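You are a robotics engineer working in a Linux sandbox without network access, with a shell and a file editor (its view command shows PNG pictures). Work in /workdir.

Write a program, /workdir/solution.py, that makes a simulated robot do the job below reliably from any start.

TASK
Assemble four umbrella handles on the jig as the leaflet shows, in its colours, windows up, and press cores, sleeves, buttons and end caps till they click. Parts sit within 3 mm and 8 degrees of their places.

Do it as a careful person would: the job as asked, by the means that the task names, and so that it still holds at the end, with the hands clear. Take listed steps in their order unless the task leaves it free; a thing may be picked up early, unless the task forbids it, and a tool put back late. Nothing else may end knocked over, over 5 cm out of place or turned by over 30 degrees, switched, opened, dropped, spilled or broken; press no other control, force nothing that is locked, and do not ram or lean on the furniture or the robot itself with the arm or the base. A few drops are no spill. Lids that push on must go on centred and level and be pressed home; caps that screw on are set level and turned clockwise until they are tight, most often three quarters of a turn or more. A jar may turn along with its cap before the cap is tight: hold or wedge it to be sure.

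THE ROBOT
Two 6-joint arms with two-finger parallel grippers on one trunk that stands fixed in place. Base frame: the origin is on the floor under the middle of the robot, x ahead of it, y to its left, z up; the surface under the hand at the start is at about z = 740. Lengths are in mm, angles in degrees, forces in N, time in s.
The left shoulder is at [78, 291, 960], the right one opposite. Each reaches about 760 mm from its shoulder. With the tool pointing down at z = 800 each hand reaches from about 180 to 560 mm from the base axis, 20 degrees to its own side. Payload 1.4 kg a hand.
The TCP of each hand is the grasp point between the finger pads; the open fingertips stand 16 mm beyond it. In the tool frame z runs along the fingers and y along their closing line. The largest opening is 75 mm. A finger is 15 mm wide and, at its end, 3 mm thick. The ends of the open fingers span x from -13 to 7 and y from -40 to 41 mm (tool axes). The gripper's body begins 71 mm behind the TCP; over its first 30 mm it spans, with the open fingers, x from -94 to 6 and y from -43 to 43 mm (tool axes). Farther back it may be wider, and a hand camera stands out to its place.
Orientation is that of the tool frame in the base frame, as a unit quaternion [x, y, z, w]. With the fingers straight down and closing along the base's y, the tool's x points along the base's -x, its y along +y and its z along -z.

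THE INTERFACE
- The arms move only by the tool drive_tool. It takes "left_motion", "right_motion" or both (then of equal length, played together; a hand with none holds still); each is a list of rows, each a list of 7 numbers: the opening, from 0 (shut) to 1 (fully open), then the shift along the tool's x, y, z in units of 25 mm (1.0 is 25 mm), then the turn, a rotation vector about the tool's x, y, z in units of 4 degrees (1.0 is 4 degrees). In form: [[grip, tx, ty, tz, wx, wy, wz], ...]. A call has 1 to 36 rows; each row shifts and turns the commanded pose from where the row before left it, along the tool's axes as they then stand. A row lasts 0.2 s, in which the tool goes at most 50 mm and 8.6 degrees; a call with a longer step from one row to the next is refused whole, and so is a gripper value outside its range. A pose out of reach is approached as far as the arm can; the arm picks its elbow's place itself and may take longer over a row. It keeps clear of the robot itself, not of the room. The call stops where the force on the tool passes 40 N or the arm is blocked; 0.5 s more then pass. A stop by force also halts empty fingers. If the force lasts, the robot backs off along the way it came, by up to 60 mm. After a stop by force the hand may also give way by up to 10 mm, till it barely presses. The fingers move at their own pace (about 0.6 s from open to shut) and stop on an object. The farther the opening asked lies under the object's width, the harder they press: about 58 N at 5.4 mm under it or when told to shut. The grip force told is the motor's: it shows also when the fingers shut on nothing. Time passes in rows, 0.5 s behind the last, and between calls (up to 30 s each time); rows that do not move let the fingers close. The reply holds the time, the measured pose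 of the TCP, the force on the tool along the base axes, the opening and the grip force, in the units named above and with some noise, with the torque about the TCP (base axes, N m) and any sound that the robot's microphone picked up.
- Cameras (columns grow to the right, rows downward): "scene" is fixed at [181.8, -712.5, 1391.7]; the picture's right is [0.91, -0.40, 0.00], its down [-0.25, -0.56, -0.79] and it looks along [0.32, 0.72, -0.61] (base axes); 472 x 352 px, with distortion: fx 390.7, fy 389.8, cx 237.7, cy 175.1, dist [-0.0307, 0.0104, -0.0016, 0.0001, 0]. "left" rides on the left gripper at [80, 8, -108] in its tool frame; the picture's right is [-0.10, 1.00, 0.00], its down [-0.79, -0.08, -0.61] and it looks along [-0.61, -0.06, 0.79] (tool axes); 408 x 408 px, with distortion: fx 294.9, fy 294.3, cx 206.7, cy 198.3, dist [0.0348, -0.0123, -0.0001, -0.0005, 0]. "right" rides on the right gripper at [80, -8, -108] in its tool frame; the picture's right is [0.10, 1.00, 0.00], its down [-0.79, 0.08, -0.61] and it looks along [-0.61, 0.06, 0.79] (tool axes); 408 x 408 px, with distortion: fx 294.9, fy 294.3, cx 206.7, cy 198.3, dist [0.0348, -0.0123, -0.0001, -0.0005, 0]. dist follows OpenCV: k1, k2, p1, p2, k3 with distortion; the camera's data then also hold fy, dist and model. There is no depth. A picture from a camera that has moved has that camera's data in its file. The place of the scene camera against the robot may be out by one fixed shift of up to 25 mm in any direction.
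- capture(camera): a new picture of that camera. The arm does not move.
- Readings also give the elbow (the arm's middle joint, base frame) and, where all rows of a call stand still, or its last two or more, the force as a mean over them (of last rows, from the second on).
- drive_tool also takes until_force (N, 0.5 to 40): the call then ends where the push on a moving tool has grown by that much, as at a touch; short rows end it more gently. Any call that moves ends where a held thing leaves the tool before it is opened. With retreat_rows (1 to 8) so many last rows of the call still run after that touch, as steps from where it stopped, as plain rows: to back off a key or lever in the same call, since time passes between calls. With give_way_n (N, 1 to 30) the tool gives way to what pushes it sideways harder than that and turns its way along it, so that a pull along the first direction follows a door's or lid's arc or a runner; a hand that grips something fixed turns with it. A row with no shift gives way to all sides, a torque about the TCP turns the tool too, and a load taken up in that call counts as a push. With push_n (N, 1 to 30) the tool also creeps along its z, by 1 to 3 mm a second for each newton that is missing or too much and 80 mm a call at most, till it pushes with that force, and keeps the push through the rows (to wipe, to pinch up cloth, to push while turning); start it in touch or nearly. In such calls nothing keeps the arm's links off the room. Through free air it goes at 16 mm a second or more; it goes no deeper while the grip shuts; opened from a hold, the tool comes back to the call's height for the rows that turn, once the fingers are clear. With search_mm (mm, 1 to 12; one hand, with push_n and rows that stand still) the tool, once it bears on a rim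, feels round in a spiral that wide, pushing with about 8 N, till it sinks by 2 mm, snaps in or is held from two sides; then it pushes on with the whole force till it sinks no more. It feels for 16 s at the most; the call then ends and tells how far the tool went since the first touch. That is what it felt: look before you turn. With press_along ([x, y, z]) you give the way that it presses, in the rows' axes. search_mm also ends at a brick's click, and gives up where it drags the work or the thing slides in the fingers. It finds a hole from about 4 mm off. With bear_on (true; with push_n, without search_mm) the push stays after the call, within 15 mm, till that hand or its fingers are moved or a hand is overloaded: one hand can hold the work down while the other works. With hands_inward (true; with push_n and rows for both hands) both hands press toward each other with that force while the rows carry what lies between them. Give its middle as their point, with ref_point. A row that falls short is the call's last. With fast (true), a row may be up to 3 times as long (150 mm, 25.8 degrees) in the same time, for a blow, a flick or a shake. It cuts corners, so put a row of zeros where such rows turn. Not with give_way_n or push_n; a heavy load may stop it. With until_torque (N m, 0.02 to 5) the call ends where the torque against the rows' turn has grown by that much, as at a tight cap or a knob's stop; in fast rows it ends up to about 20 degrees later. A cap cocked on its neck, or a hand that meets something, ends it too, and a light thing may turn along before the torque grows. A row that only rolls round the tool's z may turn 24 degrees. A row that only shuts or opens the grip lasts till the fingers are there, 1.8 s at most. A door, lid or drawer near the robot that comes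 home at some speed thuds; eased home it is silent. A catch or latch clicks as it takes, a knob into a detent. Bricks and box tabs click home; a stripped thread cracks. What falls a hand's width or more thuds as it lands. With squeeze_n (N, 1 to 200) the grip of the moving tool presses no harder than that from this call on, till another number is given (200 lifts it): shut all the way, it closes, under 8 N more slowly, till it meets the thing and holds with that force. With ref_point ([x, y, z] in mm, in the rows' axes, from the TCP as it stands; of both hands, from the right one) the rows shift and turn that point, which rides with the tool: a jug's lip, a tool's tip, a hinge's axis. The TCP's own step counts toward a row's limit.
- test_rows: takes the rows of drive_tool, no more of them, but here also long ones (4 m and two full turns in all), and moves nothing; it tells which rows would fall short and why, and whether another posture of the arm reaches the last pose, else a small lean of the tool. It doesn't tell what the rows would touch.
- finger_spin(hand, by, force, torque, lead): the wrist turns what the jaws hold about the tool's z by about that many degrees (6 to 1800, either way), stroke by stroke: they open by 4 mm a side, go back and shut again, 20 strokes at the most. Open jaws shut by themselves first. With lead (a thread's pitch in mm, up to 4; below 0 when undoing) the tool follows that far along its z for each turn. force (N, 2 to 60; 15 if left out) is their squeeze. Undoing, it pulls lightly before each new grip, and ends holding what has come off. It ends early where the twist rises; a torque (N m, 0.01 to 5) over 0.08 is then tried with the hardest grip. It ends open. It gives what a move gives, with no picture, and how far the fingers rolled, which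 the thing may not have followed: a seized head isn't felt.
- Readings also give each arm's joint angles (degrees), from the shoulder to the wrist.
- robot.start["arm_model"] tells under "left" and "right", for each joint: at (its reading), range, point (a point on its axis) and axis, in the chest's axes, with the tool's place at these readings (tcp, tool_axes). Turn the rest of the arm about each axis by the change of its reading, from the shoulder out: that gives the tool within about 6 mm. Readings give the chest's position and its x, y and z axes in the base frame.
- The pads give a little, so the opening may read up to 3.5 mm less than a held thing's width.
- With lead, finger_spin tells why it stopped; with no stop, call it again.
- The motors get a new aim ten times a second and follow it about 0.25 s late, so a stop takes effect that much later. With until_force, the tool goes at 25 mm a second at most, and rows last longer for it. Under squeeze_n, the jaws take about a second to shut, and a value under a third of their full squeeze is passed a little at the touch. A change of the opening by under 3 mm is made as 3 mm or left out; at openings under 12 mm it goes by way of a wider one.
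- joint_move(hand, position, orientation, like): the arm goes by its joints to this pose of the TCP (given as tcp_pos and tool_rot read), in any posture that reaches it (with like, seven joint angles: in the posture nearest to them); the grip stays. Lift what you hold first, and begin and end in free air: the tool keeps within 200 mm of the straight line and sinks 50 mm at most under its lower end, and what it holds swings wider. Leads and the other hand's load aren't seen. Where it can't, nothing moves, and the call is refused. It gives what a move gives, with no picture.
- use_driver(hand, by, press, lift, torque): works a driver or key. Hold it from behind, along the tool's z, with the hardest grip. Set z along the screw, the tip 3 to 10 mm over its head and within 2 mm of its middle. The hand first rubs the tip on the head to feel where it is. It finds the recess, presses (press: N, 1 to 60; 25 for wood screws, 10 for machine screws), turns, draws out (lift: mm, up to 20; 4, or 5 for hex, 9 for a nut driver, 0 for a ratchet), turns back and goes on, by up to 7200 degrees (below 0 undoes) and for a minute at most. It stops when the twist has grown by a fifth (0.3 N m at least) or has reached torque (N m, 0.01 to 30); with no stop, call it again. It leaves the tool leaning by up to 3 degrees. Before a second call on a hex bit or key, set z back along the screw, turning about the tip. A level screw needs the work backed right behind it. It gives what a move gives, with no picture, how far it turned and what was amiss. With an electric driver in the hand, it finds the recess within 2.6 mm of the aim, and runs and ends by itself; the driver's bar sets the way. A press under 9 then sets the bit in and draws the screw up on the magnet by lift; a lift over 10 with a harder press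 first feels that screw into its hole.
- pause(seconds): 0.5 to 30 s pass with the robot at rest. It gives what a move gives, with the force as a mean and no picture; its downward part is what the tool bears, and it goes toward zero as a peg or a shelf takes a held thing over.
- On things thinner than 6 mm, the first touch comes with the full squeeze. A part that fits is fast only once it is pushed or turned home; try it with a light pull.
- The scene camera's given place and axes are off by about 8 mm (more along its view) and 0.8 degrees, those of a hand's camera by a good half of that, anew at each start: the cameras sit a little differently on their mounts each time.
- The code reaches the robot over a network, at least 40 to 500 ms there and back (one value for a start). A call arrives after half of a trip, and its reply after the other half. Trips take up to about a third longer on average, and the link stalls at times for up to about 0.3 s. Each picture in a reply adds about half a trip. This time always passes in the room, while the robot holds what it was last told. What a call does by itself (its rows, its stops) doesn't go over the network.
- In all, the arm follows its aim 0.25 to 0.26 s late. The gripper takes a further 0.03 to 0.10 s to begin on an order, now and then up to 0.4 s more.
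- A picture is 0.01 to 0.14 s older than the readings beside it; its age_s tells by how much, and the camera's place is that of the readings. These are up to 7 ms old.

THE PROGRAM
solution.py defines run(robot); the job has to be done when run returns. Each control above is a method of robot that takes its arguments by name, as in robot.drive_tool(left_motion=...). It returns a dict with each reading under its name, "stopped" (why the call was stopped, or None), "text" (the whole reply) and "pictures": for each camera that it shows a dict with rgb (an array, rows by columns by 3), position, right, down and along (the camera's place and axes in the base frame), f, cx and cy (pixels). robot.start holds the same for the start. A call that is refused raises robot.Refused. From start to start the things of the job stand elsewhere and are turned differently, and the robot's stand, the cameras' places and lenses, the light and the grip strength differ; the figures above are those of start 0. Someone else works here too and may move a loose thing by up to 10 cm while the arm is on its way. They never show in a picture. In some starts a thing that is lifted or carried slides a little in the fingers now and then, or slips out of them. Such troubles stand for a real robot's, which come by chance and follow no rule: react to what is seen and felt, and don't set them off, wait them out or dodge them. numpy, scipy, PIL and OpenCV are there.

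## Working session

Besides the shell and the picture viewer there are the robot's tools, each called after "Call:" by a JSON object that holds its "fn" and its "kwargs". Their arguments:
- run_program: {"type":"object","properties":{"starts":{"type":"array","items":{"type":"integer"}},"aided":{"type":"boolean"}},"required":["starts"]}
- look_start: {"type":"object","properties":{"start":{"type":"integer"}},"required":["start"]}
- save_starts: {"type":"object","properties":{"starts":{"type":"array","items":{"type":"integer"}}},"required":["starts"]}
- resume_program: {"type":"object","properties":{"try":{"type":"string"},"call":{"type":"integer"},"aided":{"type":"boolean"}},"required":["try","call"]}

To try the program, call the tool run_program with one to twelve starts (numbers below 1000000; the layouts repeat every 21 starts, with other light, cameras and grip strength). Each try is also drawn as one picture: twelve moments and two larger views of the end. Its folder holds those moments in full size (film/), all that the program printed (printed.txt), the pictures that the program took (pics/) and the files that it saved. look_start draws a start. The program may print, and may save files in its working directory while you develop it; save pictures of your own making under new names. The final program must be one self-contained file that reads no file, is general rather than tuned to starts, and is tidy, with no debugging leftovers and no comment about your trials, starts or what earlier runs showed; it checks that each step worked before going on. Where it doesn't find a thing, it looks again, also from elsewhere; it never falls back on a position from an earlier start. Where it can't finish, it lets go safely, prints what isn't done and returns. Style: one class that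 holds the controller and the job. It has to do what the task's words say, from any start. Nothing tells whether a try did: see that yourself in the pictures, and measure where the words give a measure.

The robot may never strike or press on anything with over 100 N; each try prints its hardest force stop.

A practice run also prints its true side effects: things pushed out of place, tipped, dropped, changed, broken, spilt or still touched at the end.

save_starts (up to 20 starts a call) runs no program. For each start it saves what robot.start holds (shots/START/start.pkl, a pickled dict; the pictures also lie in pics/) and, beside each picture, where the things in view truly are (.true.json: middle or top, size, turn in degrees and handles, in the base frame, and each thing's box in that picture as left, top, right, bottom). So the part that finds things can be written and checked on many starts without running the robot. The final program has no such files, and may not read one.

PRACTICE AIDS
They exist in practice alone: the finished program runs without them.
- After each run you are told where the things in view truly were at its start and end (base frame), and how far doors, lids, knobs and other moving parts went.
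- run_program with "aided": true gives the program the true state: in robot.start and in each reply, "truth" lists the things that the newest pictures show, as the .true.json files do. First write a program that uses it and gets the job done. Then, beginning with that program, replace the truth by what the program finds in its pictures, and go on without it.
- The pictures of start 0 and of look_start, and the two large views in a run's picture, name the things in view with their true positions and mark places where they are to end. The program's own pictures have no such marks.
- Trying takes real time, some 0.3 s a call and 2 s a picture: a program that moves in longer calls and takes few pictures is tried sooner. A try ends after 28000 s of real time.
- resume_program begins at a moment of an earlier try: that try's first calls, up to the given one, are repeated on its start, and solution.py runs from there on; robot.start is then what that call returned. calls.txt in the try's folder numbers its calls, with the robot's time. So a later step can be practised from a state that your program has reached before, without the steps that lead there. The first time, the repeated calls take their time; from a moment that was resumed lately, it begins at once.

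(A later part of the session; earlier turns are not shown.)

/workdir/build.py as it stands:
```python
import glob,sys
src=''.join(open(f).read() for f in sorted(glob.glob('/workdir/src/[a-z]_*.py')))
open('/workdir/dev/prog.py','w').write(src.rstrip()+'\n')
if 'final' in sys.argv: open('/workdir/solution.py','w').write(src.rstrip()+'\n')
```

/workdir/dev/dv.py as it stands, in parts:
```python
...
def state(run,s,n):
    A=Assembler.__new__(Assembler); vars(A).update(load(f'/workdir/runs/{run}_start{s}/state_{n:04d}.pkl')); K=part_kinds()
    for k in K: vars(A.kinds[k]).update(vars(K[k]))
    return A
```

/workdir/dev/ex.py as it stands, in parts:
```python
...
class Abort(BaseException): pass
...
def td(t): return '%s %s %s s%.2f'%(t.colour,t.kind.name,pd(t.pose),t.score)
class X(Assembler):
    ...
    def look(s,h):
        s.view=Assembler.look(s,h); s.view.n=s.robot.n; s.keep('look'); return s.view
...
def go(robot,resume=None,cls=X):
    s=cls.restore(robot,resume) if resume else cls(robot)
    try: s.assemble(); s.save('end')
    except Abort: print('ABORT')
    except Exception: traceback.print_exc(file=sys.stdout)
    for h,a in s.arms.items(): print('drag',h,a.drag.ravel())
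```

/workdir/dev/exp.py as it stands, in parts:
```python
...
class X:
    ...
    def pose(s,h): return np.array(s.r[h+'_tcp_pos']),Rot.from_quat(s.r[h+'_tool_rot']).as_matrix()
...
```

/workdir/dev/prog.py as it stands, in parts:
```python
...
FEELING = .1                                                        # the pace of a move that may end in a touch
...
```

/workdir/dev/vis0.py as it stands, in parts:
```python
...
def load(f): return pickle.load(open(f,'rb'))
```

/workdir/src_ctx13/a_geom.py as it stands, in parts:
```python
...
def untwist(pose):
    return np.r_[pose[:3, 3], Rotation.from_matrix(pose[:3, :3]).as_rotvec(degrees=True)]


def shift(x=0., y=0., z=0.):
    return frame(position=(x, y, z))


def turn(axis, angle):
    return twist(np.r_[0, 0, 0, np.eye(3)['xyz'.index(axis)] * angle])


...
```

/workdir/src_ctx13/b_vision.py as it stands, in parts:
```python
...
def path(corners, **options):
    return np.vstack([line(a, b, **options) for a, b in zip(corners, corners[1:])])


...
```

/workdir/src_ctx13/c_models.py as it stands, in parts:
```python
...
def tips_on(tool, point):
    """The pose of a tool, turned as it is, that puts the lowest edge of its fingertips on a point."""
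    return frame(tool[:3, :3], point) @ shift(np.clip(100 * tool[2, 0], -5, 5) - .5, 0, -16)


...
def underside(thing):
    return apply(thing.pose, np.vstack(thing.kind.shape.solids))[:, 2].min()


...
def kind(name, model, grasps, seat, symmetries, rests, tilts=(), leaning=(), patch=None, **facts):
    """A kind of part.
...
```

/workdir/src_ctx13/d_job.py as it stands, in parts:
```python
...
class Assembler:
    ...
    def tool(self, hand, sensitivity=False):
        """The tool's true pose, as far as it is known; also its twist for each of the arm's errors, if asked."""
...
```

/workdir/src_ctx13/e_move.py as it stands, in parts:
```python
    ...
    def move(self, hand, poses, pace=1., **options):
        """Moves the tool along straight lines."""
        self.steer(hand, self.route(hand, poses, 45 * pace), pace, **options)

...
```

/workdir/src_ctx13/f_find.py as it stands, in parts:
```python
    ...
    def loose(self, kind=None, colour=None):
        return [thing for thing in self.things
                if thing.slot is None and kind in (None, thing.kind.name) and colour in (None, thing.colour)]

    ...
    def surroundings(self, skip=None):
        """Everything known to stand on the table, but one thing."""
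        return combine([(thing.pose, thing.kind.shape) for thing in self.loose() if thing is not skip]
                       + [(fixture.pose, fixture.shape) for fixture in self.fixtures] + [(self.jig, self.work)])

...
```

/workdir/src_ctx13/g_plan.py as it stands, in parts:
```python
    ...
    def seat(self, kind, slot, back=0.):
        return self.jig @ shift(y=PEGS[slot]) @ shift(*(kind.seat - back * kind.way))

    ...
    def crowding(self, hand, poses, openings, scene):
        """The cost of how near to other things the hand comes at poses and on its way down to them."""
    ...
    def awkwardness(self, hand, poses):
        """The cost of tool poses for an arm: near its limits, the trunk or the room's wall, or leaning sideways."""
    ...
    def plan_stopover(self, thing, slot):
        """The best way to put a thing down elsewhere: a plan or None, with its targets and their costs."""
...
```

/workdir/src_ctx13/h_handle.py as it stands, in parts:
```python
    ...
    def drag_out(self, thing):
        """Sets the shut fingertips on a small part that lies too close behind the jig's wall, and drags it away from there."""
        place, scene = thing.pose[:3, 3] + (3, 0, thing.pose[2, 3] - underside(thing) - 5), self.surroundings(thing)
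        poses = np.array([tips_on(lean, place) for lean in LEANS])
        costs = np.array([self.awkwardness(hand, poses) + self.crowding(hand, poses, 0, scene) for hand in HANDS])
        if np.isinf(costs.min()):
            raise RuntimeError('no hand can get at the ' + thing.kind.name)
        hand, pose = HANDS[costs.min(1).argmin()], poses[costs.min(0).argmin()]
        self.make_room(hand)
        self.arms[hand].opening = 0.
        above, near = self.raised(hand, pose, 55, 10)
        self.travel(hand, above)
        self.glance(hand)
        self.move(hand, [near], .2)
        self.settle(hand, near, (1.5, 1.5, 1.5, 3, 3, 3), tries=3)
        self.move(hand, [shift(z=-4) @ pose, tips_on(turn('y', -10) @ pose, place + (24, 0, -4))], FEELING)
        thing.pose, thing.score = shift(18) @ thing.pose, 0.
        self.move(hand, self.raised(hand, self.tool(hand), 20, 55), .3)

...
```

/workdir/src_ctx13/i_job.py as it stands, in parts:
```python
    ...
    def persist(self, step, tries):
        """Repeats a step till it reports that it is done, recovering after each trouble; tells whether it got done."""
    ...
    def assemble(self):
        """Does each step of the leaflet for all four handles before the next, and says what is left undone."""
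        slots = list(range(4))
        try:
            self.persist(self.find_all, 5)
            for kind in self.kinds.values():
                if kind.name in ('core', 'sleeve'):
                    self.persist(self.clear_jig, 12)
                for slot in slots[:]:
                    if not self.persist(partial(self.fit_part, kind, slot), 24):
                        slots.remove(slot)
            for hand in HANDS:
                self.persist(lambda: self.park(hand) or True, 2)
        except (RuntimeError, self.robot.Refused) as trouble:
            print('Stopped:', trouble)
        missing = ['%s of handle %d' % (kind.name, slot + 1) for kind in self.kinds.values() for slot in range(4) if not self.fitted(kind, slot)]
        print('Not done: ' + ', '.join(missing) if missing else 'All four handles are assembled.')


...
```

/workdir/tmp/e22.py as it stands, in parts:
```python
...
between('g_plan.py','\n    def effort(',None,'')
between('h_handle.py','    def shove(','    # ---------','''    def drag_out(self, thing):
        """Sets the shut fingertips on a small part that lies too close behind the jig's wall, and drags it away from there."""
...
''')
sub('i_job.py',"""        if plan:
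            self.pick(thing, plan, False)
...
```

```bash
cd /workdir && cat src/e_move.py
```

```text
    def links(self, hand):
        arm = self.arms[hand]
        return arm.joints - flex(arm.command - arm.joints)

    def strain(self, hand, joints, force):
        """How far the commands have to lead the joints for the tool to push with a force (base axes), or with each of some."""
        pose, jacobian = forward(hand, joints + self.errors[self.arms[hand].span][OFFSET])
        return np.degrees(np.degrees(force @ pose[:3, :3] @ jacobian[:3]) / 1000 / STIFFNESS)

    def friction(self, hand, way=0.):
        """How far the joints trail their commands while they turn one way (1) or the other (-1), or are at ease (0)."""
        arm = self.arms[hand]
        pose, jacobian = forward(hand, arm.joints)
        levers = -np.degrees(pose[2, :3] @ jacobian[:3])
        size = FRICTION + LEVER_FRICTION * levers + BEND_FRICTION * arm.joints + arm.drag[1]
        return IMBALANCE[hand] + arm.drag[0] + way * size

    def note_lag(self, hand, way, excess):
        """Learns from the joints that have just turned and trailed by so much more than foreseen."""
        arm, excess = self.arms[hand], np.clip(excess, -.5, .5) * way
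        arm.drag = np.clip(arm.drag + [.22 * excess * way, .1 * excess], [[-.6], [-.3]], [[.6], [.3]])

    def steer(self, hand, goals, pace=1., **options):
        """Takes the links through joint angles: each command leads by the friction of the way its joint goes."""
        now, commands, way = self.links(hand), [], np.zeros(6)
        low, easy, high = self.friction(hand, np.array([[-1], [0], [1]]))
        lead = np.clip(self.arms[hand].command - now, low, high)
        for goal in goals:
            way = np.sign(goal - now) * (np.abs(goal - now) > .04)
            lag = easy + way * (high - easy) * (1 if pace < .5 else .6)
            fresh = np.where(way, lag + flex(lag), lead)
            if pace < .5 and np.abs(fresh - lead).max() > .4:
                commands.append((now + .85 * fresh + .15 * lead, 1.))
            now, lead = np.where(way, goal, now), fresh
            commands.append((now + lead, pace))
        if self.drive({hand: commands}, 1, **options):
            raise RuntimeError('the arm met something on its way')
        if FEELING < pace < .5:
            self.note_lag(hand, way, now - self.links(hand))

    def step(self, hand, steps):
        """Turns some links by a little."""
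        arm, start, way = self.arms[hand], self.links(hand), np.sign(steps)
        lag = self.friction(hand, way) - way * EASE
        lag += .18 * np.clip(start + steps + flex(lag) - arm.joints, -1, 1)
        lag = np.where(way, lag, np.clip(arm.command - arm.joints, *self.friction(hand, np.array([[-.55], [.55]]))))
        command = start + steps + flex(lag) + lag
        if self.drive({hand: [(command + way * KICK, 1.), (command, 1.)]}):
            raise RuntimeError('the arm met something on its way')
        self.note_lag(hand, way, start + steps - self.links(hand))

    def route(self, hand, poses, step=12.):
        """The joint angles along straight lines from where the tool is through these poses."""
        points = [self.tool(hand)]
        for goal in poses:
            start = points[-1]
            way = untwist(inv(start) @ goal)
            count = int(max(norm(way[:3]), 3 * norm(way[3:])) / step + .99)
            points += [start @ twist(way * (i + 1) / count) for i in range(count)]
        goals, room = self.angles(hand, np.array(points[1:] or points))
        if room.min() < -8:
            raise RuntimeError('a pose is out of reach')
        return goals

    def move(self, hand, poses, pace=1., **options):
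        """Moves the tool along straight lines."""
        self.steer(hand, self.route(hand, poses, 45 * pace), pace, **options)

    def lowest(self, hand, pose):
        arm = self.arms[hand]
        points = [hand_points(arm.gap)] + ([apply(arm.grip, solid) for solid in arm.held.kind.shape.solids] if arm.held else [])
        return apply(pose, np.vstack(points))[:, 2].min()

    def above(self, hand, pose):
        """The pose raised over everything on the table, and drawn in as far as the arm's reach asks."""
        pose = shift(z=max(0, SAFE_HEIGHT - self.lowest(hand, pose))) @ pose
        inward = unit((base_of(hand) - pose)[:3, 3] * (1, 1, 0))
        poses = np.array([shift(*inward * length) @ pose for length in range(0, 61, 5)])
        return poses[np.argmax(np.minimum(self.angles(hand, poses)[1], 0))]

    def travel(self, hand, goal):
        """Goes to a pose over the top of everything on the table, and well round the shoulder."""
        up, over = self.above(hand, self.tool(hand)), self.above(hand, goal)
        radials = [(pose @ (0, 0, -108, 1) - base_of(hand)[:, 3])[:3] * (1, 1, 0) for pose in (up, over)]
        first, last = (shift(*unit(radial) * max(0, 205 - norm(radial))) @ pose for radial, pose in zip(radials, (up, over)))
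        poses, ends = [up, first], self.angles(hand, np.array([first, last]))[0]
        self.arms[hand].drag[0] /= 2
        if self.arms[hand].adrift:
            self.move(hand, poses, .5)
            poses = []
            with suppress(self.robot.Refused):
                self.take_command(hand, ends[0])
        count = int(np.abs(ends[1] - ends[0]).max() / 7) + 1
        for part in np.arange(1, count) / count:
            pose = first @ inv(forward(hand, ends[0])[0]) @ forward(hand, ends[0] + part * (ends[1] - ends[0]))[0]
            pose[2, 3] += max(up[2, 3] + part * (over[2, 3] - up[2, 3]) - pose[2, 3], SAFE_HEIGHT - self.lowest(hand, pose))
            poses.append(pose)
        self.move(hand, poses + [last, over, goal])

    def lift_clear(self, hand):
        """Raises a hand over everything on the table; if the robot's body is in its way, outward or else by its joints."""
        pose = self.above(hand, self.tool(hand))
        for goal in (pose, shift(*25 * unit((pose - base_of(hand))[:3, 3] * (1, 1, 0)) + (0, 0, 10)) @ pose):
            with suppress(RuntimeError):
                return self.move(hand, [goal], .4)
        return self.take_command(hand, inverse(hand, around(hand, *PARKED))[0])

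    def park(self, hand):
        if norm((self.tool(hand) - around(hand, *PARKED))[:3, 3]) > 40:
            self.travel(hand, around(hand, *PARKED))

    def make_room(self, hand):
        self.park(HANDS[hand == 'left'])

    def settle(self, hand, goal, tolerance, point=np.eye(4), tries=6):
        """Brings a frame that rides with the tool to a goal, moving only the joints that help, unless it is held up; gives the miss."""
        arm, tolerance = self.arms[hand], np.array(tolerance, float)
        for attempt in range(tries + 1):
            miss = untwist(inv(self.tool(hand) @ point) @ goal) / tolerance
            if norm(miss) < 1 or attempt == tries or norm((miss * tolerance)[:3]) > 16:
                return norm(miss)
            jacobian = adjoint(inv(point)) @ forward(hand, arm.joints)[1] / tolerance[:, None]
            options = []
            for chosen in np.array(list(product((0, 1), repeat=6))[1:]):
                slopes = jacobian * chosen
                steps = np.linalg.solve(slopes.T @ slopes + .05 * np.eye(6), slopes.T @ miss) * chosen
                options.append((norm(miss - slopes @ steps) ** 2 + .4 * norm(slopes * SCATTER) ** 2, steps))
            self.step(hand, min(options, key=lambda option: option[0])[1])

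    def strongest(self, hand, joints, axes, slant):
        """The greatest push along the first of three axes, if it may slant by so much to spare the wrist."""
        angles = np.radians(np.arange(0, 360, 15))
        ways = np.c_[np.ones(len(angles)), slant * np.sin(angles), slant * np.cos(angles)] @ axes
        forces = ways * MOST_LAG / np.abs(self.strain(hand, joints, ways)).max(1, keepdims=True)
        force = forces[np.argmax(forces @ axes[0])]
        return force * min(1, MOST_FORCE / norm(force))

    def neutral(self, hand):
        """The command that holds the arm where it is, with no push."""
        return self.links(hand) + self.friction(hand)

    def nudge(self, hand, axes, along, across):
        """Pushes lightly along the first of three axes while a side force goes round, so that an edge slips in."""
        joints = self.arms[hand].joints
        pose, jacobian = forward(hand, joints)
        steps = np.linalg.solve(jacobian, np.r_[axes[0] @ pose[:3, :3], 0, 0, 0])
        command = self.links(hand) + self.friction(hand, np.clip(steps / .05, -.8, .8) * (STIFFNESS > 50))
        forces = [(along, across * np.sin(a), across * np.cos(a)) for a in np.radians(np.arange(0, 361, 45))] + [(along, 0, 0)]
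        self.drive({hand: [(command + self.strain(hand, joints, force @ axes), .5) for force in forces]})

    def press(self, hand, axes):
        """Pushes ever harder along the first of three axes till the part clicks; tells whether it did.

        At the wrist's limit the push slants, and the big joints are rocked to free them of their friction.
        """
        joints, start, command, clicks = self.arms[hand].joints, self.tool(hand), self.neutral(hand), self.clicks
        straight, *slanted = (self.strongest(hand, joints, axes, slant) for slant in (0, .15, .3, .45))
        rocks = np.vstack([np.zeros(6), np.kron(np.eye(6)[:3], [[1], [-1]]) * FRICTION * 2, np.zeros(6)])
        steps = [(straight * size / norm(straight), rocks[:1]) for size in np.r_[4, np.arange(10, norm(straight) - 1, 4)]]
        for force, leads in steps + [(force, rocks) for force in [straight] + slanted]:
            stop = self.drive({hand: [(command + self.strain(hand, joints, force) + lead, .6) for lead in leads]})
            self.force = axes @ force
            if stop or self.clicks > clicks or norm(self.tool(hand)[:3, 3] - start[:3, 3]) > 16:
                break
        self.drive({hand: [(self.neutral(hand), 1.)]})
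        return self.clicks > clicks

    def set_fingers(self, hand, opening, **options):
        self.arms[hand].opening = opening
        self.drive({hand: []}, 1, **options)
        return self.arms[hand].gap
```

```bash
cd /workdir && cat tmp/l7.py; cat tmp/v1.py; cat dev/ex.py; cat dev/wrap.py; tail -40 runs/036_start73/out.txt | cut -c1-200
```

```text
from v1 import *
r,s=('032',73); A=state(r,s,81); A.fixtures=load('tmp/fix73.pkl')
th=min(A.loose('catch'),key=lambda t:norm(t.pose[:3,3]-(553,0,753))); A.failures=[]
for name,rel in (('up',shift(29.4,-70,753-781.8)@turn('z',157)),('lying',shift(30.4,-87,740-781.8)@turn('z',92)@th.kind.rests[1])):
    th.pose=A.jig@rel
    for i in range(3):
        t=time.time(); q=A.plan_stopover(th,2)[0]; print(name,th.pose[:3,3],q and (q.hand,round(q.cost,1),np.round(untwist(q.start@q.grasp@DOWN)[3:]),q.width,q.opening),'%.0fs'%(time.time()-t))
        t=time.time(); h,a,b=A.plan_shove(th); print('  shove',h,apply(a,(0,0,16)),apply(b,(0,0,16)),np.round(untwist(a@DOWN)[3:]),'%.0fs'%(time.time()-t))
        d=(b-a)[:3,3]; th.pose=shift(*d-8*unit(d))@th.pose
import sys;sys.path.insert(0,'/workdir/dev')
from dv import *
def view(f):
    d=load(f); v=prepare(d['pic'],d['table']); v.pose=d['pose']; v.blockers=finger_shape(d['gap']).planes@d['camera']; return d,v
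if __name__=='__main__':
    out,s,cols,size=sys.argv[1],float(sys.argv[2]),int(sys.argv[3]),int(sys.argv[4]); ims=[]
    for pat in sys.argv[5:]:
        for f in sorted(glob.glob(pat)):
            d,v=view(f); c=project(v.lens,apply(inv(d['camera']),(0,0,12)))
            ims.append(label(draw(v,[],s,crop=c,size=size),f.split('/')[1][4:]+' '+f.split('/')[-1][4:-4]))
    cv2.imwrite(out,grid(ims,cols))
import sys;sys.path.insert(0,'/workdir/dev')
from dv import *
import traceback,resource
def quiet(): sys.stdout=open('out.txt','w',buffering=1)
class Abort(BaseException): pass
class Proxy:
    limit=2300
    def __init__(s,r): s.r=r; s.n=0; s.start=r.start; s.Refused=r.Refused; s.truth=r.start.get('truth') or []; s.t=0; s.seen={}
    def __getattr__(s,k):
        f=getattr(s.r,k)
        def g(**a):
            s.n+=1
            if s.n>s.limit: raise Abort()
            r=f(**a); s.t=r.get('time_s',s.t)
            if k=='capture': s.truth=r.get('truth') or []; s.seen.update({t['name']:t for t in s.truth})
            else:
                ex=[l for l in r['text'].split('\n') if l and not l.startswith(('time_s','left_','right_','chest','truth','right joints allow','left joints allow','stops so far','head pan')) and 'hardest press' not in l]
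                if ex: print('   [%d] REPLY'%s.n,' | '.join(ex)[:200])
            return r
        return g
def pd(P): return '(%.0f %.0f %.0f) yaw %.0f tilt %.0f'%(*P[:3,3],np.degrees(np.arctan2(P[1,0],P[0,0])),np.degrees(np.arccos(np.clip(P[2,2],-1,1))))
def td(t): return '%s %s %s s%.2f'%(t.colour,t.kind.name,pd(t.pose),t.score)
class X(Assembler):
    def __init__(s,robot):
        quiet(); s.last=None; Assembler.__init__(s,Proxy(robot)); pickle.dump(robot.start,open('start.pkl','wb')); s.resumed=False; s.slot=0
    def save(s,name):
        d={k:v for k,v in s.__dict__.items() if k not in('robot','reply','last','view')}; d['_n']=s.robot.n
        pickle.dump(d,open('state_%04d.pkl'%s.robot.n,'wb')); print('== %s  call %d t %.0f cpu %.0f MB %d'%(name,s.robot.n,s.robot.t,time.process_time(),resource.getrusage(0).ru_maxrss//1024))
    @classmethod
    def restore(cls,robot,f):
        quiet(); s=cls.__new__(cls); s.last=None; d=load(f); s.robot=Proxy(robot); s.robot.n=d.pop('_n'); s.__dict__.update(d); s.resumed=True
        K=part_kinds()
        for a in s.arms.values(): a.__dict__.setdefault('owed',np.eye(4))
        for k in K: s.kinds[k].__dict__.update(K[k].__dict__)
        return s
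    def keep(s,name,**k):
        v=s.view; a=s.arms[v.hand]
        pickle.dump(dict(tag=name,n=v.n,h=v.hand,gap=v.gap,c=v.command,q=v.joints,truth=s.robot.truth,pose=v.pose,camera=a.camera,jig=s.jig,grip=a.grip if a.held else None,held=a.held and a.held.kind.name,table=a.table.copy(),**k),open('looks.pkl','ab'))
    def near(s,th,r=45):
        T=sorted([t for t in s.robot.truth if t['name'].endswith(th.kind.name)],key=lambda t:norm(t['centre']-th.pose[:3,3]))
        return ' | true %s (%.0f %.0f %.0f) yaw %s tilt %s'%(T[0]['name'],*T[0]['centre'],T[0].get('yaw'),T[0].get('tilt')) if T and norm(T[0]['centre']-th.pose[:3,3])<r else ' | no truth near'
    def off(s,h):
        a=s.arms[h]; o=s.offset(h,s.slot); return '%.1f (%.1f %.1f) r%s'%(o[0],*o[1],np.round(untwist(inv(s.jig)@s.tool(h)@a.grip)[3:],1))
    # ---- logged steps
    def look(s,h):
        s.view=Assembler.look(s,h); s.view.n=s.robot.n; s.keep('look'); return s.view
    def find_all(s):
        if s.resumed: return True
        r=Assembler.find_all(s); print('FIND_ALL',r); return r
    def clear_jig(s):
        if any(s.in_the_way(t.pose[:3,3]) for t in s.loose('catch')+s.loose('button')): s.save('clear')
        return Assembler.clear_jig(s)
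    def fit_part(s,kind,slot):
        if not s.fitted(kind,slot): s.slot=slot; s.kind=kind; s.save('%s %d'%(kind.name,slot))
        return Assembler.fit_part(s,kind,slot)
    def persist(s,step,tries): return Assembler.persist(s,step,min(tries,14))
    def recover(s):
        print('   in',' < '.join(f.name for f in traceback.extract_tb(sys.exc_info()[2])[::-1] if 'prog.py' in f.filename),'call',s.robot.n); Assembler.recover(s)
    def find_jig(s,v):
        r=Assembler.find_jig(s,v); print('   find_jig',v.hand,r,'Q %.2f'%(s.last.quality if s.last else 0),pd(s.jig)); return r
    def take_stock(s,views):
        pickle.dump(dict(calls=[v.n for v in views],errors=s.errors,doubt=s.doubt,arms={h:(a.camera,a.table) for h,a in s.arms.items()}),open('survey_%04d.pkl'%s.robot.n,'wb'))
        Assembler.take_stock(s,views); print('STOCK call',s.robot.n,'fixtures',[('tray '+pd(f.pose)) if len(f.shape.edges) else np.round(f.shape.solids[0].mean(0)).tolist() for f in s.fixtures])
        for t in s.loose(): print('     ',td(t))
    def inspect(s,th):
        t=td(th); n=s.robot.n; r=Assembler.inspect(s,th); print('  inspect[%d+%d] %s -> %s'%(n,s.robot.n-n,t,pd(th.pose)+' s%.2f'%th.score+s.near(th) if r else 'NONE'+s.near(th,130))); return r
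    def feel_floor(s,th,v): r=Assembler.feel_floor(s,th,v); print('   floor %.2f'%r)
    def press_button(s,h,th,slot):
        n=s.robot.n; r=Assembler.press_button(s,h,th,slot); print('  BUTTON[%d]'%n,r,th.slot); return r
    def revisit(s,th,slot): print('  REVISIT',td(th)); Assembler.revisit(s,th,slot)
    def poke(s,h,p):
        r=Assembler.poke(s,h,p); print('   poke',(s.tool(h)-tips_on(s.tool(h),p))[:3,3],s.near(Record(kind=s.kind,pose=shift(*p))),'at',p); return r
    def shift_aside(s,th,slot,direct=None):
        print('  stage? %s direct %s'%(td(th),direct and '%s %.1f'%(direct.hand,direct.cost))); r=Assembler.shift_aside(s,th,slot,direct)
        if r: print('  STAGED',td(th),'call',s.robot.n)
        return r
    def pick(s,th,plan,exact):
        print('  pick[%d] %s cost %.1f w %.1f open %.1f'%(s.robot.n,plan.hand,plan.cost,plan.width,plan.opening),np.round(untwist(plan.grasp@DOWN),1),'tool',np.round(untwist(plan.start@plan.grasp@DOWN)[3:])); Assembler.pick(s,th,plan,exact)
    def mount(s,h,slot):
        print('  mount[%d]'%s.robot.n); th=s.arms[h].held; Assembler.mount(s,h,slot); print('  MOUNTED',th.kind.name,slot,'clicks',s.clicks)
    def enter(s,h,slot,b):
        r=Assembler.enter(s,h,slot,b); print('  entered[%d]'%s.robot.n,r); return r
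    def settle(s,h,*a,**k):
        n=s.robot.n; r=Assembler.settle(s,h,*a,**k); print('   settle %.2f in %d'%(r,s.robot.n-n),untwist(inv(s.tool(h)@(a[2] if len(a)>2 else np.eye(4)))@a[0]) if r>2 else ''); return r
    def press(s,h,d):
        p=s.tool(h)[:3,3]; r=Assembler.press(s,h,d); print('  press[%d]'%s.robot.n,r,'at',s.force,'of %.1f'%norm(s.strongest(h,s.arms[h].joints,d,0)),s.tool(h)[:3,3]-p); return r
    def slide(s,h,slot,goal):
        o=s.off(h); r=Assembler.slide(s,h,slot,goal); print('   slide',o,'->',s.off(h)); return r
    def nudge(s,h,*a): Assembler.nudge(s,h,*a); print('   nudge',a[1:],s.off(h) if s.arms[h].held else '')
    def note_touch(s,h,e): print('   touch %.2f'%e); Assembler.note_touch(s,h,e)
    def locate(s,th,v):
        P=th.pose; q=Assembler.locate(s,th,v); print('   locate[%d] %s %s'%(v.n,th.kind.name,q if th.pose is not P or not q else 'hidden'),untwist(inv(P)@th.pose),s.near(th)); s.keep('loc',kind=th.kind.name,thing=th.pose); return q
    def check_grip(s,v):
        a=s.arms[v.hand]; P=a.first_grip; q=a.grip_quality; Assembler.check_grip(s,v); print('   grip[%d] gap %.1f Q %.2f'%(v.n,a.gap,2*a.grip_quality-q),untwist(inv(P)@a.grip),'' if P is a.first_grip else 'SLID'); s.keep('grip')
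    def check_roll(s,a,v):
        P=a.grip; Assembler.check_roll(a,v)
        if P is not a.grip: print('   ROLL',untwist(inv(P)@a.grip)[3])
    def sight_jig(s,v,b=None):
        P=inv(v.pose)@s.jig; s.last=None; r=Assembler.sight_jig(s,v,b); print('   jig[%d]'%v.n,r,'Q %.2f'%(s.last.quality if s.last else 0),untwist(inv(P)@inv(v.pose)@s.jig)); s.keep('jig'); return r
    def check_catch(s,h,th,slot):
        try: return Assembler.check_catch(s,h,th,slot)
        finally: print('  catch check[%d]'%s.robot.n,s.near(Record(kind=th.kind,pose=s.seat(th.kind,slot))))
def go(robot,resume=None,cls=X):
    s=cls.restore(robot,resume) if resume else cls(robot)
    try: s.assemble(); s.save('end')
    except Abort: print('ABORT')
    except Exception: traceback.print_exc(file=sys.stdout)
    for h,a in s.arms.items(): print('drag',h,a.drag.ravel())
import sys;sys.path.insert(0,'/workdir/dev')
from ex import *
def run(robot): go(robot)
== clear  call 440 t 0 cpu 1 MB 92
   jig[442] True Q 0.72 [ 0.93 -1.18  1.42 -0.23 -0.2  -0.09]
   jig[444] True Q 0.65 [ 0.1  -0.17 -0.19 -0.17  0.15  0.14]
  inspect[440+4] beige catch (553 -6 753) yaw 164 tilt 2 s0.53 -> (552 -18 746) yaw 100 tilt 74 s0.74 | true beige catch (554 -17 746) yaw 92.0 tilt 77
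  stage? beige catch (552 -18 746) yaw 100 tilt 74 s0.74 direct None
  DRAG 444 beige catch (552 -18 746) yaw 100 tilt 74 s0.74
   jig[447] True Q 0.79 [-0.23 -0.34  1.63  0.15 -0.09  0.18]
   mv right [565.57 -22.04 759.92] [563.22 -21.8  760.53] [ 38. -16.  16.] room 10.3  | true beige catch (554 -17 746) yaw 92.0 tilt 77
   settle 0.49 in 1 
   mv right [564.34 -20.2  755.19] [563.68 -21.64 755.01] [ 37. -15.  15.] room 10.4  | true beige catch (554 -17 746) yaw 92.0 tilt 77
   mv right [562.35 -18.57 750.47] [560.25 -20.9  749.02] [ 37. -15.  15.] room 9.9  | true beige catch (554 -17 746) yaw 96.0 tilt 77
   mv right [560.35 -16.95 745.74] [563.2  -18.87 748.51] [ 37. -14.  15.] room 9.3  | true beige catch (557 -16 749) yaw 161.0 tilt 82
   mv right [570.14 -18.23 747.84] [571.17 -18.78 750.85] [ 37. -18.  16.] room 13.0  | true beige catch (556 -16 746) yaw 94.0 tilt 77
   mv right [577.06 -17.59 747.21] [576.95 -19.09 748.07] [ 36. -21.  17.] room 15.8  | true beige catch (555 -16 746) yaw 94.0 tilt 77
   mv right [583.98 -16.95 746.61] [584.78 -18.23 749.1 ] [ 36. -24.  19.] room 18.3  | true beige catch (555 -16 746) yaw 94.0 tilt 77
  STAGED beige catch (570 -18 746) yaw 100 tilt 74 s0.00 call 463
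== clear  call 463 t 870 cpu 16 MB 197
   jig[465] True Q 0.78 [-0.71  1.    1.01  0.18  0.16 -0.06]
   jig[467] True Q 0.70 [ 0.53  0.73  0.13 -0.03 -0.18  0.12]
   jig[469] True Q 0.77 [ 0.46  0.12  0.47  0.1  -0.01 -0.05]
   jig[471] True Q 0.71 [-0.59  0.55 -0.19 -0.09 -0.03  0.2 ]
  inspect[463+8] beige catch (570 -18 746) yaw 100 tilt 74 s0.00 -> (553 -18 746) yaw 95 tilt 77 s0.63 | true beige catch (555 -16 746) yaw 94.0 tilt 77
  stage? beige catch (553 -18 746) yaw 95 tilt 77 s0.63 direct None
  DRAG 471 beige catch (553 -18 746) yaw 95 tilt 77 s0.63
   jig[473] True Q 0.78 [-1.19  0.68  0.56  0.15  0.18  0.11]
   mv right [565.54 -20.9  758.89] [563.86 -22.58 759.04] [ 29. -17.  14.] room 9.6  | true beige catch (555 -16 746) yaw 94.0 tilt 77
   settle 0.67 in 2 
   mv right [564.3  -20.32 754.4 ] [564.55 -21.58 753.89] [ 28. -16.  14.] room 9.3  | true beige catch (555 -16 746) yaw 94.0 tilt 77
   mv right [562.93 -18.8  749.57] [564.04 -19.95 750.49] [ 28. -16.  14.] room 8.4  | true beige catch (555 -16 746) yaw 94.0 tilt 77
   mv right [561.56 -17.27 744.73] [563.   -19.08 749.02] [ 28. -15.  14.] room 7.5  | true beige catch (556 -16 747) yaw 113.0 tilt 76
   mv right [570.41 -18.48 747.84] [571.06 -18.   749.62] [ 28. -19.  15.] room 12.5  | true beige catch (555 -16 746) yaw 95.0 tilt 77
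   mv right [577.8  -17.88 746.7 ] [577.86 -18.74 747.02] [ 28. -22.  16.] room 15.7  | true beige catch (555 -16 746) yaw 95.0 tilt 77
   mv right [585.18 -17.27 745.6 ] [585.11 -16.83 746.97] [ 27. -25.  16.] room 18.5  | true beige catch (555 -16 746) yaw 95.0 tilt 77
ABORT
drag left [ 0.    0.01 -0.01  0.01 -0.   -0.02 -0.02  0.01 -0.01 -0.07 -0.05  0.03]
drag right [ 0.05  0.16 -0.09 -0.09 -0.07 -0.1   0.01  0.02  0.2   0.15 -0.   -0.07]
```

```bash
cd /workdir && cat > tmp/l8.py <<'E'
from v1 import *
r,s=('032',73); A=state(r,s,81); A.fixtures=load('tmp/fix73.pkl')
th=min(A.loose('catch'),key=lambda t:norm(t.pose[:3,3]-(553,0,753))); A.failures=[]
print(A.jig[:3,3])
for name,rel in (('up',shift(29.4,-70,753-781.8)@turn('z',157)),('lying',shift(30.4,-87,740-781.8)@turn('z',92)@th.kind.rests[1])):
    th.pose=A.jig@rel; scene=A.surroundings(th)
    for dx in (3,0,-3,-6,-9):
        place=th.pose[:3,3]+(dx,0,th.pose[2,3]-underside(th)-5)
        poses=np.array([tips_on(l,place) for l in LEANS])
        c=np.array([A.awkwardness(h,poses)+A.crowding(h,poses,0,scene) for h in HANDS])
        p=poses[c.min(0).argmin()]
        print(name,dx,place,round(c.min(),1),HANDS[c.min(1).argmin()],np.round(untwist(p@DOWN)[3:]),p[:3,0],np.isfinite(c).sum())
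    q=A.plan_stopover(th,2)[0]; print(name,q and (q.hand,round(q.cost,1),np.round(untwist(q.start@q.grasp@DOWN)[3:]),q.width,q.opening))
E
python tmp/l8.py
```

```text
[522.49  68.7  781.65]
up 3 [554.44  -1.49 760.72] 2.0 left [-31. -19. -25.] [-0.86  0.31 -0.41] 89
up 0 [551.44  -1.49 760.72] 3.9 right [ 37. -14.  15.] [-0.94 -0.17 -0.31] 30
up -3 [548.44  -1.49 760.72] 10.1 left [-27. -12.  -3.] [-0.98 -0.   -0.21] 7
up -6 [545.44  -1.49 760.72] inf left [  -3.   47. -109.] [0.48 0.82 0.31] 0
up -9 [542.44  -1.49 760.72] inf left [  -3.   47. -109.] [0.48 0.82 0.31] 0
up ('left', np.float64(22.3), array([-25., -11.,  -3.]), np.float64(23.31818543132161), np.float64(37.31818543132161))
lying 3 [555.33 -18.5  747.19] 3.7 right [ 28. -15.  14.] [-0.94 -0.17 -0.31] 10
lying 0 [552.33 -18.5  747.19] 6.1 right [ 36. -12.   4.] [-0.98  0.   -0.21] 7
lying -3 [549.33 -18.5  747.19] inf left [  -3.   47. -109.] [0.48 0.82 0.31] 0
lying -6 [546.33 -18.5  747.19] inf left [  -3.   47. -109.] [0.48 0.82 0.31] 0
lying -9 [543.33 -18.5  747.19] inf left [  -3.   47. -109.] [0.48 0.82 0.31] 0
lying None
```

```bash
cd /workdir && python - <<'E'
import sys; sys.path.insert(0,'tmp'); from ed1 import *
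sub('h_handle.py',"thing.pose[:3, 3] + (3, 0, thing.pose[2, 3] - underside(thing) - 5)","thing.pose[:3, 3] + (1, 0, thing.pose[2, 3] - underside(thing) - 4)")
sub('h_handle.py',"[shift(z=-4) @ pose, tips_on(turn('y', -10) @ pose, place + (24, 0, -4))]","[pose, shift(z=-10) @ pose, tips_on(turn('y', -10) @ pose, place + (24, 0, -12))]")
E
python build.py; cat > solution.py <<'E'
import sys;sys.path.insert(0,'/workdir/dev')
from ex import *
class Y(X):
    on=False; k=0
    def find_all(s):
        s.fixtures=load('/workdir/tmp/fix73.pkl'); s.failures=[]; return True
    def drag_out(s,th):
        print('  DRAG',s.robot.n,td(th)); X.drag_out(s,th); s.k+=1
        if s.k==4: raise Abort()
    def fit_part(s,*a): raise Abort()
def run(robot): go(robot,'/workdir/runs/032_start73/state_0440.pkl',Y)
E
```

```text
(no output)
```

Call:
{"fn": "resume_program", "kwargs": {"try": "032_start73", "call": 440, "aided": true}}

```text
start 73: the program ran to its end; ended at 1036 s after 91 calls; force stops 0; side effects: none; picture: runs/037_start73/film.png
truly, at the start (base frame, mm): beige catch middle [274.0, -112.0, 753.0], turned -23.0 degrees; beige catch middle [359.0, 10.0, 753.0], turned -170.0 degrees; beige catch middle [269.0, -12.0, 753.0], turned -131.0 degrees; sprung core middle [359.0, -147.0, 767.0], turned -180.0 degrees; sprung core middle [359.0, -209.0, 767.0], turned 180.0 degrees; sprung core middle [359.0, -271.0, 767.0], turned -180.0 degrees; sprung core middle [359.0, -333.0, 767.0], turned -180.0 degrees; black grip sleeve middle [307.0, 282.0, 770.0], turned 179.0 degrees; blue grip sleeve middle [309.0, 406.0, 770.0], turned 179.0 degrees; pink grip sleeve middle [308.0, 344.0, 770.0], turned 179.0 degrees; teal grip sleeve middle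 [307.0, 220.0, 770.0], turned 179.0 degrees; red button middle [450.0, -393.0, 744.0], turned 118.0 degrees; white button middle [409.0, -175.0, 744.0], turned 31.0 degrees; black button middle [556.0, -207.0, 744.0], turned 166.0 degrees; yellow button middle [306.0, -226.0, 744.0], turned -19.0 degrees; end cap middle [492.0, 382.0, 770.0], turned -176.0 degrees
truly, at the end (base frame, mm): beige catch middle [274.0, -112.0, 753.0], turned -23.0 degrees; beige catch middle [493.0, 191.0, 786.0], turned 180.0 degrees; beige catch middle [494.0, 111.0, 786.0], turned -180.0 degrees; beige catch middle [395.0, -428.0, 746.0], turned -55.0 degrees; sprung core middle [483.0, 190.0, 782.0], turned 90.0 degrees; sprung core middle [483.0, -50.0, 782.0], turned -90.0 degrees; sprung core middle [483.0, 30.0, 782.0], turned 90.0 degrees; sprung core middle [483.0, 110.0, 782.0], turned -90.0 degrees; black grip sleeve middle [307.0, 282.0, 770.0], turned 179.0 degrees; blue grip sleeve middle [309.0, 406.0, 770.0], turned 179.0 degrees; pink grip sleeve middle [308.0, 344.0, 770.0], turned 179.0 degrees; red button middle [450.0, -393.0, 744.0], turned 118.0 degrees; white button middle [409.0, -175.0, 744.0], turned 31.0 degrees; black button middle [556.0, -207.0, 744.0], turned 166.0 degrees; yellow button middle [306.0, -226.0, 744.0], turned -19.0 degrees; end cap middle [492.0, 382.0, 770.0], turned -176.0 degrees
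```

```bash
cd /workdir && grep -v "jig\[" runs/037*/out.txt | cut -c1-200
```

```text
== clear  call 440 t 0 cpu 1 MB 92
  inspect[440+4] beige catch (553 -6 753) yaw 164 tilt 2 s0.53 -> (552 -18 746) yaw 96 tilt 76 s0.72 | true beige catch (554 -17 746) yaw 92.0 tilt 77
  stage? beige catch (552 -18 746) yaw 96 tilt 76 s0.72 direct None
  DRAG 444 beige catch (552 -18 746) yaw 96 tilt 76 s0.72
   settle 0.44 in 3 
  STAGED beige catch (570 -18 746) yaw 96 tilt 76 s0.00 call 453
== clear  call 453 t 866 cpu 15 MB 200
  inspect[453+4] beige catch (570 -18 746) yaw 96 tilt 76 s0.00 -> (555 -17 746) yaw 97 tilt 76 s0.63 | true beige catch (556 -15 746) yaw 97.0 tilt 77
  stage? beige catch (555 -17 746) yaw 97 tilt 76 s0.63 direct None
  DRAG 457 beige catch (555 -17 746) yaw 97 tilt 76 s0.63
   settle 0.70 in 1 
  STAGED beige catch (573 -17 746) yaw 97 tilt 76 s0.00 call 463
== clear  call 463 t 908 cpu 29 MB 200
  inspect[463+4] beige catch (573 -17 746) yaw 97 tilt 76 s0.00 -> (577 -14 746) yaw 102 tilt 76 s0.80 | true beige catch (579 -12 746) yaw 101.0 tilt 77
  stage? beige catch (577 -14 746) yaw 102 tilt 76 s0.80 direct None
  pick[467] right cost 18.8 w 28.0 open 42.0 [ -11.2    6.9    4.9   42.4  -74.5 -107.5] tool [ -1. -32.  -2.]
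   locate[469] catch hidden [ 0.  0.  0. -0.  0.  0.]  | true beige catch (579 -12 746) yaw 101.0 tilt 77
   locate[471] catch hidden [ 0.  0.  0. -0.  0.  0.]  | true beige catch (579 -12 746) yaw 101.0 tilt 77
   locate[473] catch hidden [ 0.  0.  0. -0.  0.  0.]  | true beige catch (579 -12 746) yaw 101.0 tilt 77
   settle 2.55 in 6 [ 2.39 -1.41  0.5   0.23  0.89  0.27]
Trying again: the fingers missed the catch
   in pick < shift_aside < clear_jig < persist call 482
== clear  call 484 t 949 cpu 38 MB 200
  inspect[484+4] beige catch (577 -14 746) yaw 102 tilt 76 s0.80 -> (581 -21 746) yaw 95 tilt 77 s0.79 | true beige catch (583 -19 746) yaw 88.0 tilt 77
  stage? beige catch (581 -21 746) yaw 95 tilt 77 s0.79 direct None
  pick[488] right cost 22.3 w 28.4 open 42.4 [-12.9   9.6   2.2  37.7 -84.2 -83.1] tool [  2. -26.   9.]
   locate[490] catch hidden [ 0. -0. -0. -0. -0.  0.]  | true beige catch (583 -19 746) yaw 88.0 tilt 77
   locate[492] catch hidden [ 0. -0. -0. -0. -0.  0.]  | true beige catch (583 -19 746) yaw 88.0 tilt 77
   locate[494] catch hidden [ 0. -0. -0. -0. -0.  0.]  | true beige catch (583 -19 746) yaw 88.0 tilt 77
   settle 1.82 in 6 
Trying again: the fingers missed the catch
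   in pick < shift_aside < clear_jig < persist call 503
== clear  call 505 t 990 cpu 47 MB 200
  inspect[505+4] beige catch (581 -21 746) yaw 95 tilt 77 s0.79 -> (608 -28 746) yaw 39 tilt 76 s0.67 | true beige catch (611 -27 746) yaw 37.0 tilt 77
  stage? beige catch (608 -28 746) yaw 39 tilt 76 s0.67 direct None
  pick[509] right cost 13.7 w 22.5 open 36.5 [ -15.3    0.    -1.3   -0.  -108.    -0. ] tool [ 11. -31.  33.]
   locate[511] catch True [ 0.75  0.04 -0.38 -2.57  1.46  0.41]  | true beige catch (611 -27 746) yaw 37.0 tilt 77
   locate[513] catch True [ 0.89  0.31  0.27  0.01  0.59 -0.16]  | true beige catch (611 -27 746) yaw 37.0 tilt 77
   locate[515] catch hidden [ 0.  0.  0. -0.  0. -0.]  | true beige catch (611 -27 746) yaw 37.0 tilt 77
   settle 0.89 in 6 
   grip[524] gap 21.6 Q 0.58 [-0.1  -0.09  0.26 -0.07  0.44  0.06] 
   settle 0.49 in 1 
  STAGED beige catch (391 -427 746) yaw -56 tilt 77 s0.67 call 531
ABORT
drag left [ 0.    0.01 -0.01  0.01 -0.   -0.02 -0.02  0.01 -0.01 -0.07 -0.05  0.03]
drag right [-0.07  0.15 -0.14  0.16 -0.07 -0.04 -0.02 -0.04  0.08  0.19  0.06 -0.1 ]
```

```bash
cd /workdir && cat tmp/k5.py; python tmp/k5.py 028; python tmp/k5.py 032; ls runs/028_start79/state*
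```

```text
from v1 import *
import re
# catch tilt after each stage
for d0 in sorted(glob.glob('runs/%s_start*'%sys.argv[1])):
    s=d0.split('start')[1]; L=looks(sys.argv[1],s); J=L[-1]['jig'][:3,3]; J=np.array([round((J[0]-23.6)/50)*50+23.6,round((J[1]-20)/50)*50+20]); H=[[] for _ in range(4)]
    txt=open(d0+'/out.txt').read(); M={}; hand=None; n=0
    for l in txt.split('\n'):
        m=re.search(r'\[(\d+)',l); n=int(m[1]) if m else n
        if 'pick[' in l: hand=l.split()[1][0]
        if 'MOUNTED' in l: M[l.split()[1],int(l.split()[2])]=(n,hand)
    for d in L:
        for t in d['truth']:
            c=np.array(t['centre'])
            if 'catch' in t['name'] and -110<c[0]-J[0]<0 and 779<c[2]<788:
                k=np.argmin(abs(c[1]-J[1]-PEGS)); H[k].append((d['n'],t['tilt'],c[0]-J[0]+29.6,c[1]-J[1]-PEGS[k]))
    out=[]
    for k in range(4):
        ends=[M.get((a,k),(9999,'?')) for a in('core','catch','sleeve','button','cap')]; r=[]
        for a,b in zip(ends[1:],ends[2:]+[(9999,)]):
            h=[x for x in H[k] if a[0]<=x[0]<b[0]-12]
            r.append('%d'%h[0][1]+('>%d'%h[-1][1])*(h[0][1]!=h[-1][1]) if h else '-')
        out.append(''.join(e[1] for e in ends)+' '+' '.join(r))
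    print(s,' | '.join('%-18s'%o for o in out))
63 lllll 2 2 2 2      | rllll 1 1 2>5 5    | rllll 1 1 1>4 4    | rrlrl 1 1 2>0 -   
64 lllll 0 0 0 0      | lllll 1 1 3>1 1    | rrlll 2 2 2>7 -    | rrlrl 1 1 1 -     
65 lllll 1 1 2>4 4    | lllll 1 0 0 0      | rllll 0 1 1>7 6    | rrlrl 1 1 1 -     
67 lllll 1 1>4 3 2    | rllll 0 0 0 0      | rrlrl 1 1 1>5 5    | rrlrl 1 1 2>5 -   
68 rllll 0 0 0 -      | rllll 0 0 2>5 5    | rrlrl 1 1 1>3 -    | rrlrl 1 1 1 -     
72 lllll 2 2 2>6 6    | lllll 4 4 2>3 3    | rllll 2 2 2>7 6    | rrlrl 2 2 2 -     
74 lllll 2 2 2 2      | lllll 1 1 1>4 3    | rllll 1 1 1 1      | rrlrl 2 2 2 -     
76 lllll 2 2 2>3 3    | rllll 0 0 0 0      | rllrl 1 1 1>4 4    | rllrl 1 1 4>7 -   
77 lllll 1 1 1 -      | rllll 1 1 3>4 4    | rrlrl 1 1 5>1 1    | rrlrl 1 1 1>4 -   
78 lllll 1 1 1>5 4    | lllll 0 0 5>0 0    | rrlll 1 1 3>5 4    | rrlrl 1 1 2>5 -   
79 lllll 2 2 4>2 2    | rllll 1 1 1>7 6    | rrlrl 1 1 1>6 -    | rrlrl 1 1 4>3 -   
81 lllll 2 2 2>4 3    | rllrl 2 2 2>7 6    | rllrl 0 0 0 0      | rrlrl 1 1 4 -     
109 lllll 0 0 0>4 3    | rllll 1 1 1>6 6    | rrlrl 0 0 3>5 5    | rrrrl 0 0 0 -     
69 lllll 1 1 1>4 -    | rllll 1 1 4>3 3    | rrlll 2 2 4>5 5    | rrlrl 0 0 0 -     
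70 lllll 1 1 1 1      | lllll 1 1 1 1      | rllll 1 1 4>5 5    | rrlrl 1 1 1 -     
71 lllll 2 2 2>1 2    | rllll 1 1 1>4 4    | rrlrl 2 2 1>7 6    | rrlrl 0 0 0>6 -   
73 lllll 0 0 4>0 0    | rllll 2 2 2>7 7    | rllrl 2 2 2 -      | r???? - - - -     
75 lllll 3 3 3>4 3    | lrlll 0 0 0 0      | rrlrl 1 1 1 1      | rrlrl 0 0 0 -     
80 lllll 0 0 1>7 -    | rllrl 2 2 2>4 4    | rrlrl 1 1 4 4      | rrlrl 1 1 3>4 -   
82 lllll 1 1 1 1      | lllll 1 1 3 3      | rrlll 1 1 1 1      | rrlrl 0 0 2>5 -   
84 lllll 1 1 4>3 2    | rllll 0 1 1 1      | rllll 1 1>2 3>5 5  | rrlrl 1 1 3>7 -   
87 lllll 1 1 1 1      | rllll 1 1 1 1      | rrlrl 1 1 1>7 7    | rrrrl 0 0 0 -     
93 lllll 1 1 2 2      | llll? 2 2 2 -      | rllll 1 1 2>7 6    | rrlrl 0 0 0 -     
99 lllll 0 0 4 4      | lllll 2 2 2>4 3    | rrlll 2 2 2>6 6    | rrlrl 0 0 3>0 -   
runs/028_start79/state_0078.pkl
runs/028_start79/state_0134.pkl
runs/028_start79/state_0161.pkl
runs/028_start79/state_0204.pkl
runs/028_start79/state_0250.pkl
runs/028_start79/state_0290.pkl
runs/028_start79/state_0331.pkl
runs/028_start79/state_0366.pkl
runs/028_start79/state_0402.pkl
runs/028_start79/state_0424.pkl
runs/028_start79/state_0475.pkl
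runs/028_start79/state_0495.pkl
runs/028_start79/state_0523.pkl
runs/028_start79/state_0573.pkl
runs/028_start79/state_0617.pkl
runs/028_start79/state_0671.pkl
runs/028_start79/state_0725.pkl
runs/028_start79/state_0784.pkl
runs/028_start79/state_0854.pkl
runs/028_start79/state_0995.pkl
runs/028_start79/state_1060.pkl
runs/028_start79/state_1110.pkl
runs/028_start79/state_1153.pkl
runs/028_start79/state_1192.pkl
runs/028_start79/state_1233.pkl
runs/028_start79/state_1279.pkl
```

```bash
cd /workdir && grep "^==" runs/028_start79/out.txt | sed -n 15,22p; bash tmp/lg.sh 028 79 784 854 'jig\[' | cut -c1-170; python - <<'E'
import sys; sys.path.insert(0,'tmp'); from ed1 import *
sub('i_job.py',"self.persist(self.clear_jig, 12)","self.persist(self.clear_jig, 20)")
E
```

```text
== sleeve 2  call 617 t 930 cpu 36 MB 306
== sleeve 3  call 671 t 1008 cpu 37 MB 306
== button 0  call 725 t 1076 cpu 39 MB 306
== button 1  call 784 t 1161 cpu 40 MB 306
== button 2  call 854 t 1264 cpu 42 MB 306
== button 2  call 995 t 1444 cpu 47 MB 306
== button 3  call 1060 t 1529 cpu 48 MB 306
== cap 0  call 1110 t 1591 cpu 49 MB 306
== button 1 call 784
 inspect[784+5] white button (359 -101 746) yaw -75 tilt 0 s0.66 -> (360 -100 744) yaw -75 tilt 1 s0.86 T(360 -101 744) yaw 105.0 tilt 0
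 pick[789] left cost 0.1 w 11.2 open 25.2 [ -0.8 0. 17.1 0. -10. 0. ] tool [ -7. -8. -74.]
 locate[792] button True [ 0.21 -1.04 0.59 0.19 2.18 -1.67] T(360 -101 744) yaw 105.0 tilt 0
 locate[794] button True [-0.55 0.01 0.9 0.33 2.43 -0.91] T(360 -101 744) yaw 105.0 tilt 0
 locate[796] button True [-0.47 0.31 0.17 -0.69 0.17 -0.03] T(360 -101 744) yaw 105.0 tilt 0
 floor -0.51
 settle 0.87 in 1 
 grip[801] gap 10.3 Q 0.50 [-0.38 0.04 0.81 0.13 -0.41 -0.14] 
 mount[801]
 grip[803] gap 10.3 Q 0.60 [-0.67 0.32 0.32 0.03 -1.51 -0.21] 
 grip[805] gap 10.3 Q 0.46 [-0.77 0.02 0.55 -0.01 -0.85 -0.01] 
 slide 8.0 (-12.1 0.3) r[-0. 0.1 0.1] -> 5.3 (-12.0 -0.4) r[-0.1 -0.2 -0. ]
 touch 1.27
 slide 4.1 (-11.3 -0.4) r[-0.1 -0.2 -0. ] -> 10.0 (-11.3 0.1) r[-0.1 -0.2 0. ]
 grip[810] gap 10.3 Q 0.48 [ 0.11 -0.01 0.12 0. -0.01 0.08] 
 settle 0.21 in 3 
 grip[814] gap 10.3 Q 0.66 [ 0.1 0.05 0.1 0.03 -0.09 -0.08] 
 settle 0.95 in 0 
 slide 6.4 (-0.1 -0.4) r[-0.2 -0.5 -0.3] -> 0.8 (-1.6 -0.2) r[ 0.1 -0.4 -0.3]
 nudge (2.2, 1.3) 0.4 (-1.4 0.2) r[ 0. -0.3 -0.3]
 entered[816] [0. 0.]
 settle 0.94 in 0 
 poke [-2.81 1.34 -0.15] T(495 60 804) yaw -180.0 tilt 1 at [494.26 60.31 808.2 ]
 nudge (4, 2) 
 press[838] False at [ 38.3 0. -17.24] of 42.0 [-0.3 -1.86 -0.88]
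 settle 0.50 in 1 
 poke [ 1.37 -0.63 1.28] T(493 59 804) yaw -179.0 tilt 4 at [494.26 60.31 808.2 ]
 nudge (4, 3) 
 [851] REPLY heard: snap
 press[852] True at [22. 0. -0.] of 42.0 [-0.24 -0.61 -1.91]
 BUTTON[819] True 1
 MOUNTED button 1 clicks 10
```

```bash
cd /workdir && python build.py; cat > solution.py <<'E'
import sys;sys.path.insert(0,'/workdir/dev')
from ex import *
class Y(X):
    def tt(s,h,tag):
        s.look(h); P=s.seat(s.kinds['button'],s.slot)
        print('   TT',tag,(s.tool(h)@(0,0,16,1)-P[:,3])[:3],[(t['name'][-6:],list(t['centre']),t['yaw'],t['tilt']) for t in s.robot.truth if t['name'].endswith(('button','catch')) and norm(t['centre']-P[:3,3])<30])
    def press(s,h,d):
        if s.kind.name=='button': s.tt(h,'before')
        r=X.press(s,h,d)
        if r and s.kind.name=='button':
            s.tt(h,'clicked')
            s.move(h,[shift(z=-4)@s.tool(h),shift(4,0,-4)@s.tool(h)],FEELING); s.tt(h,'slid')
        return r
    def press_button(s,h,th,slot):
        r=X.press_button(s,h,th,slot); s.tt(h,'after'); return r
    def fit_part(s,k,slot):
        if k.name=='cap': raise Abort()
        return X.fit_part(s,k,slot)
def run(robot): go(robot,'/workdir/runs/028_start79/state_0725.pkl',Y)
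E
```

```text
(no output)
```

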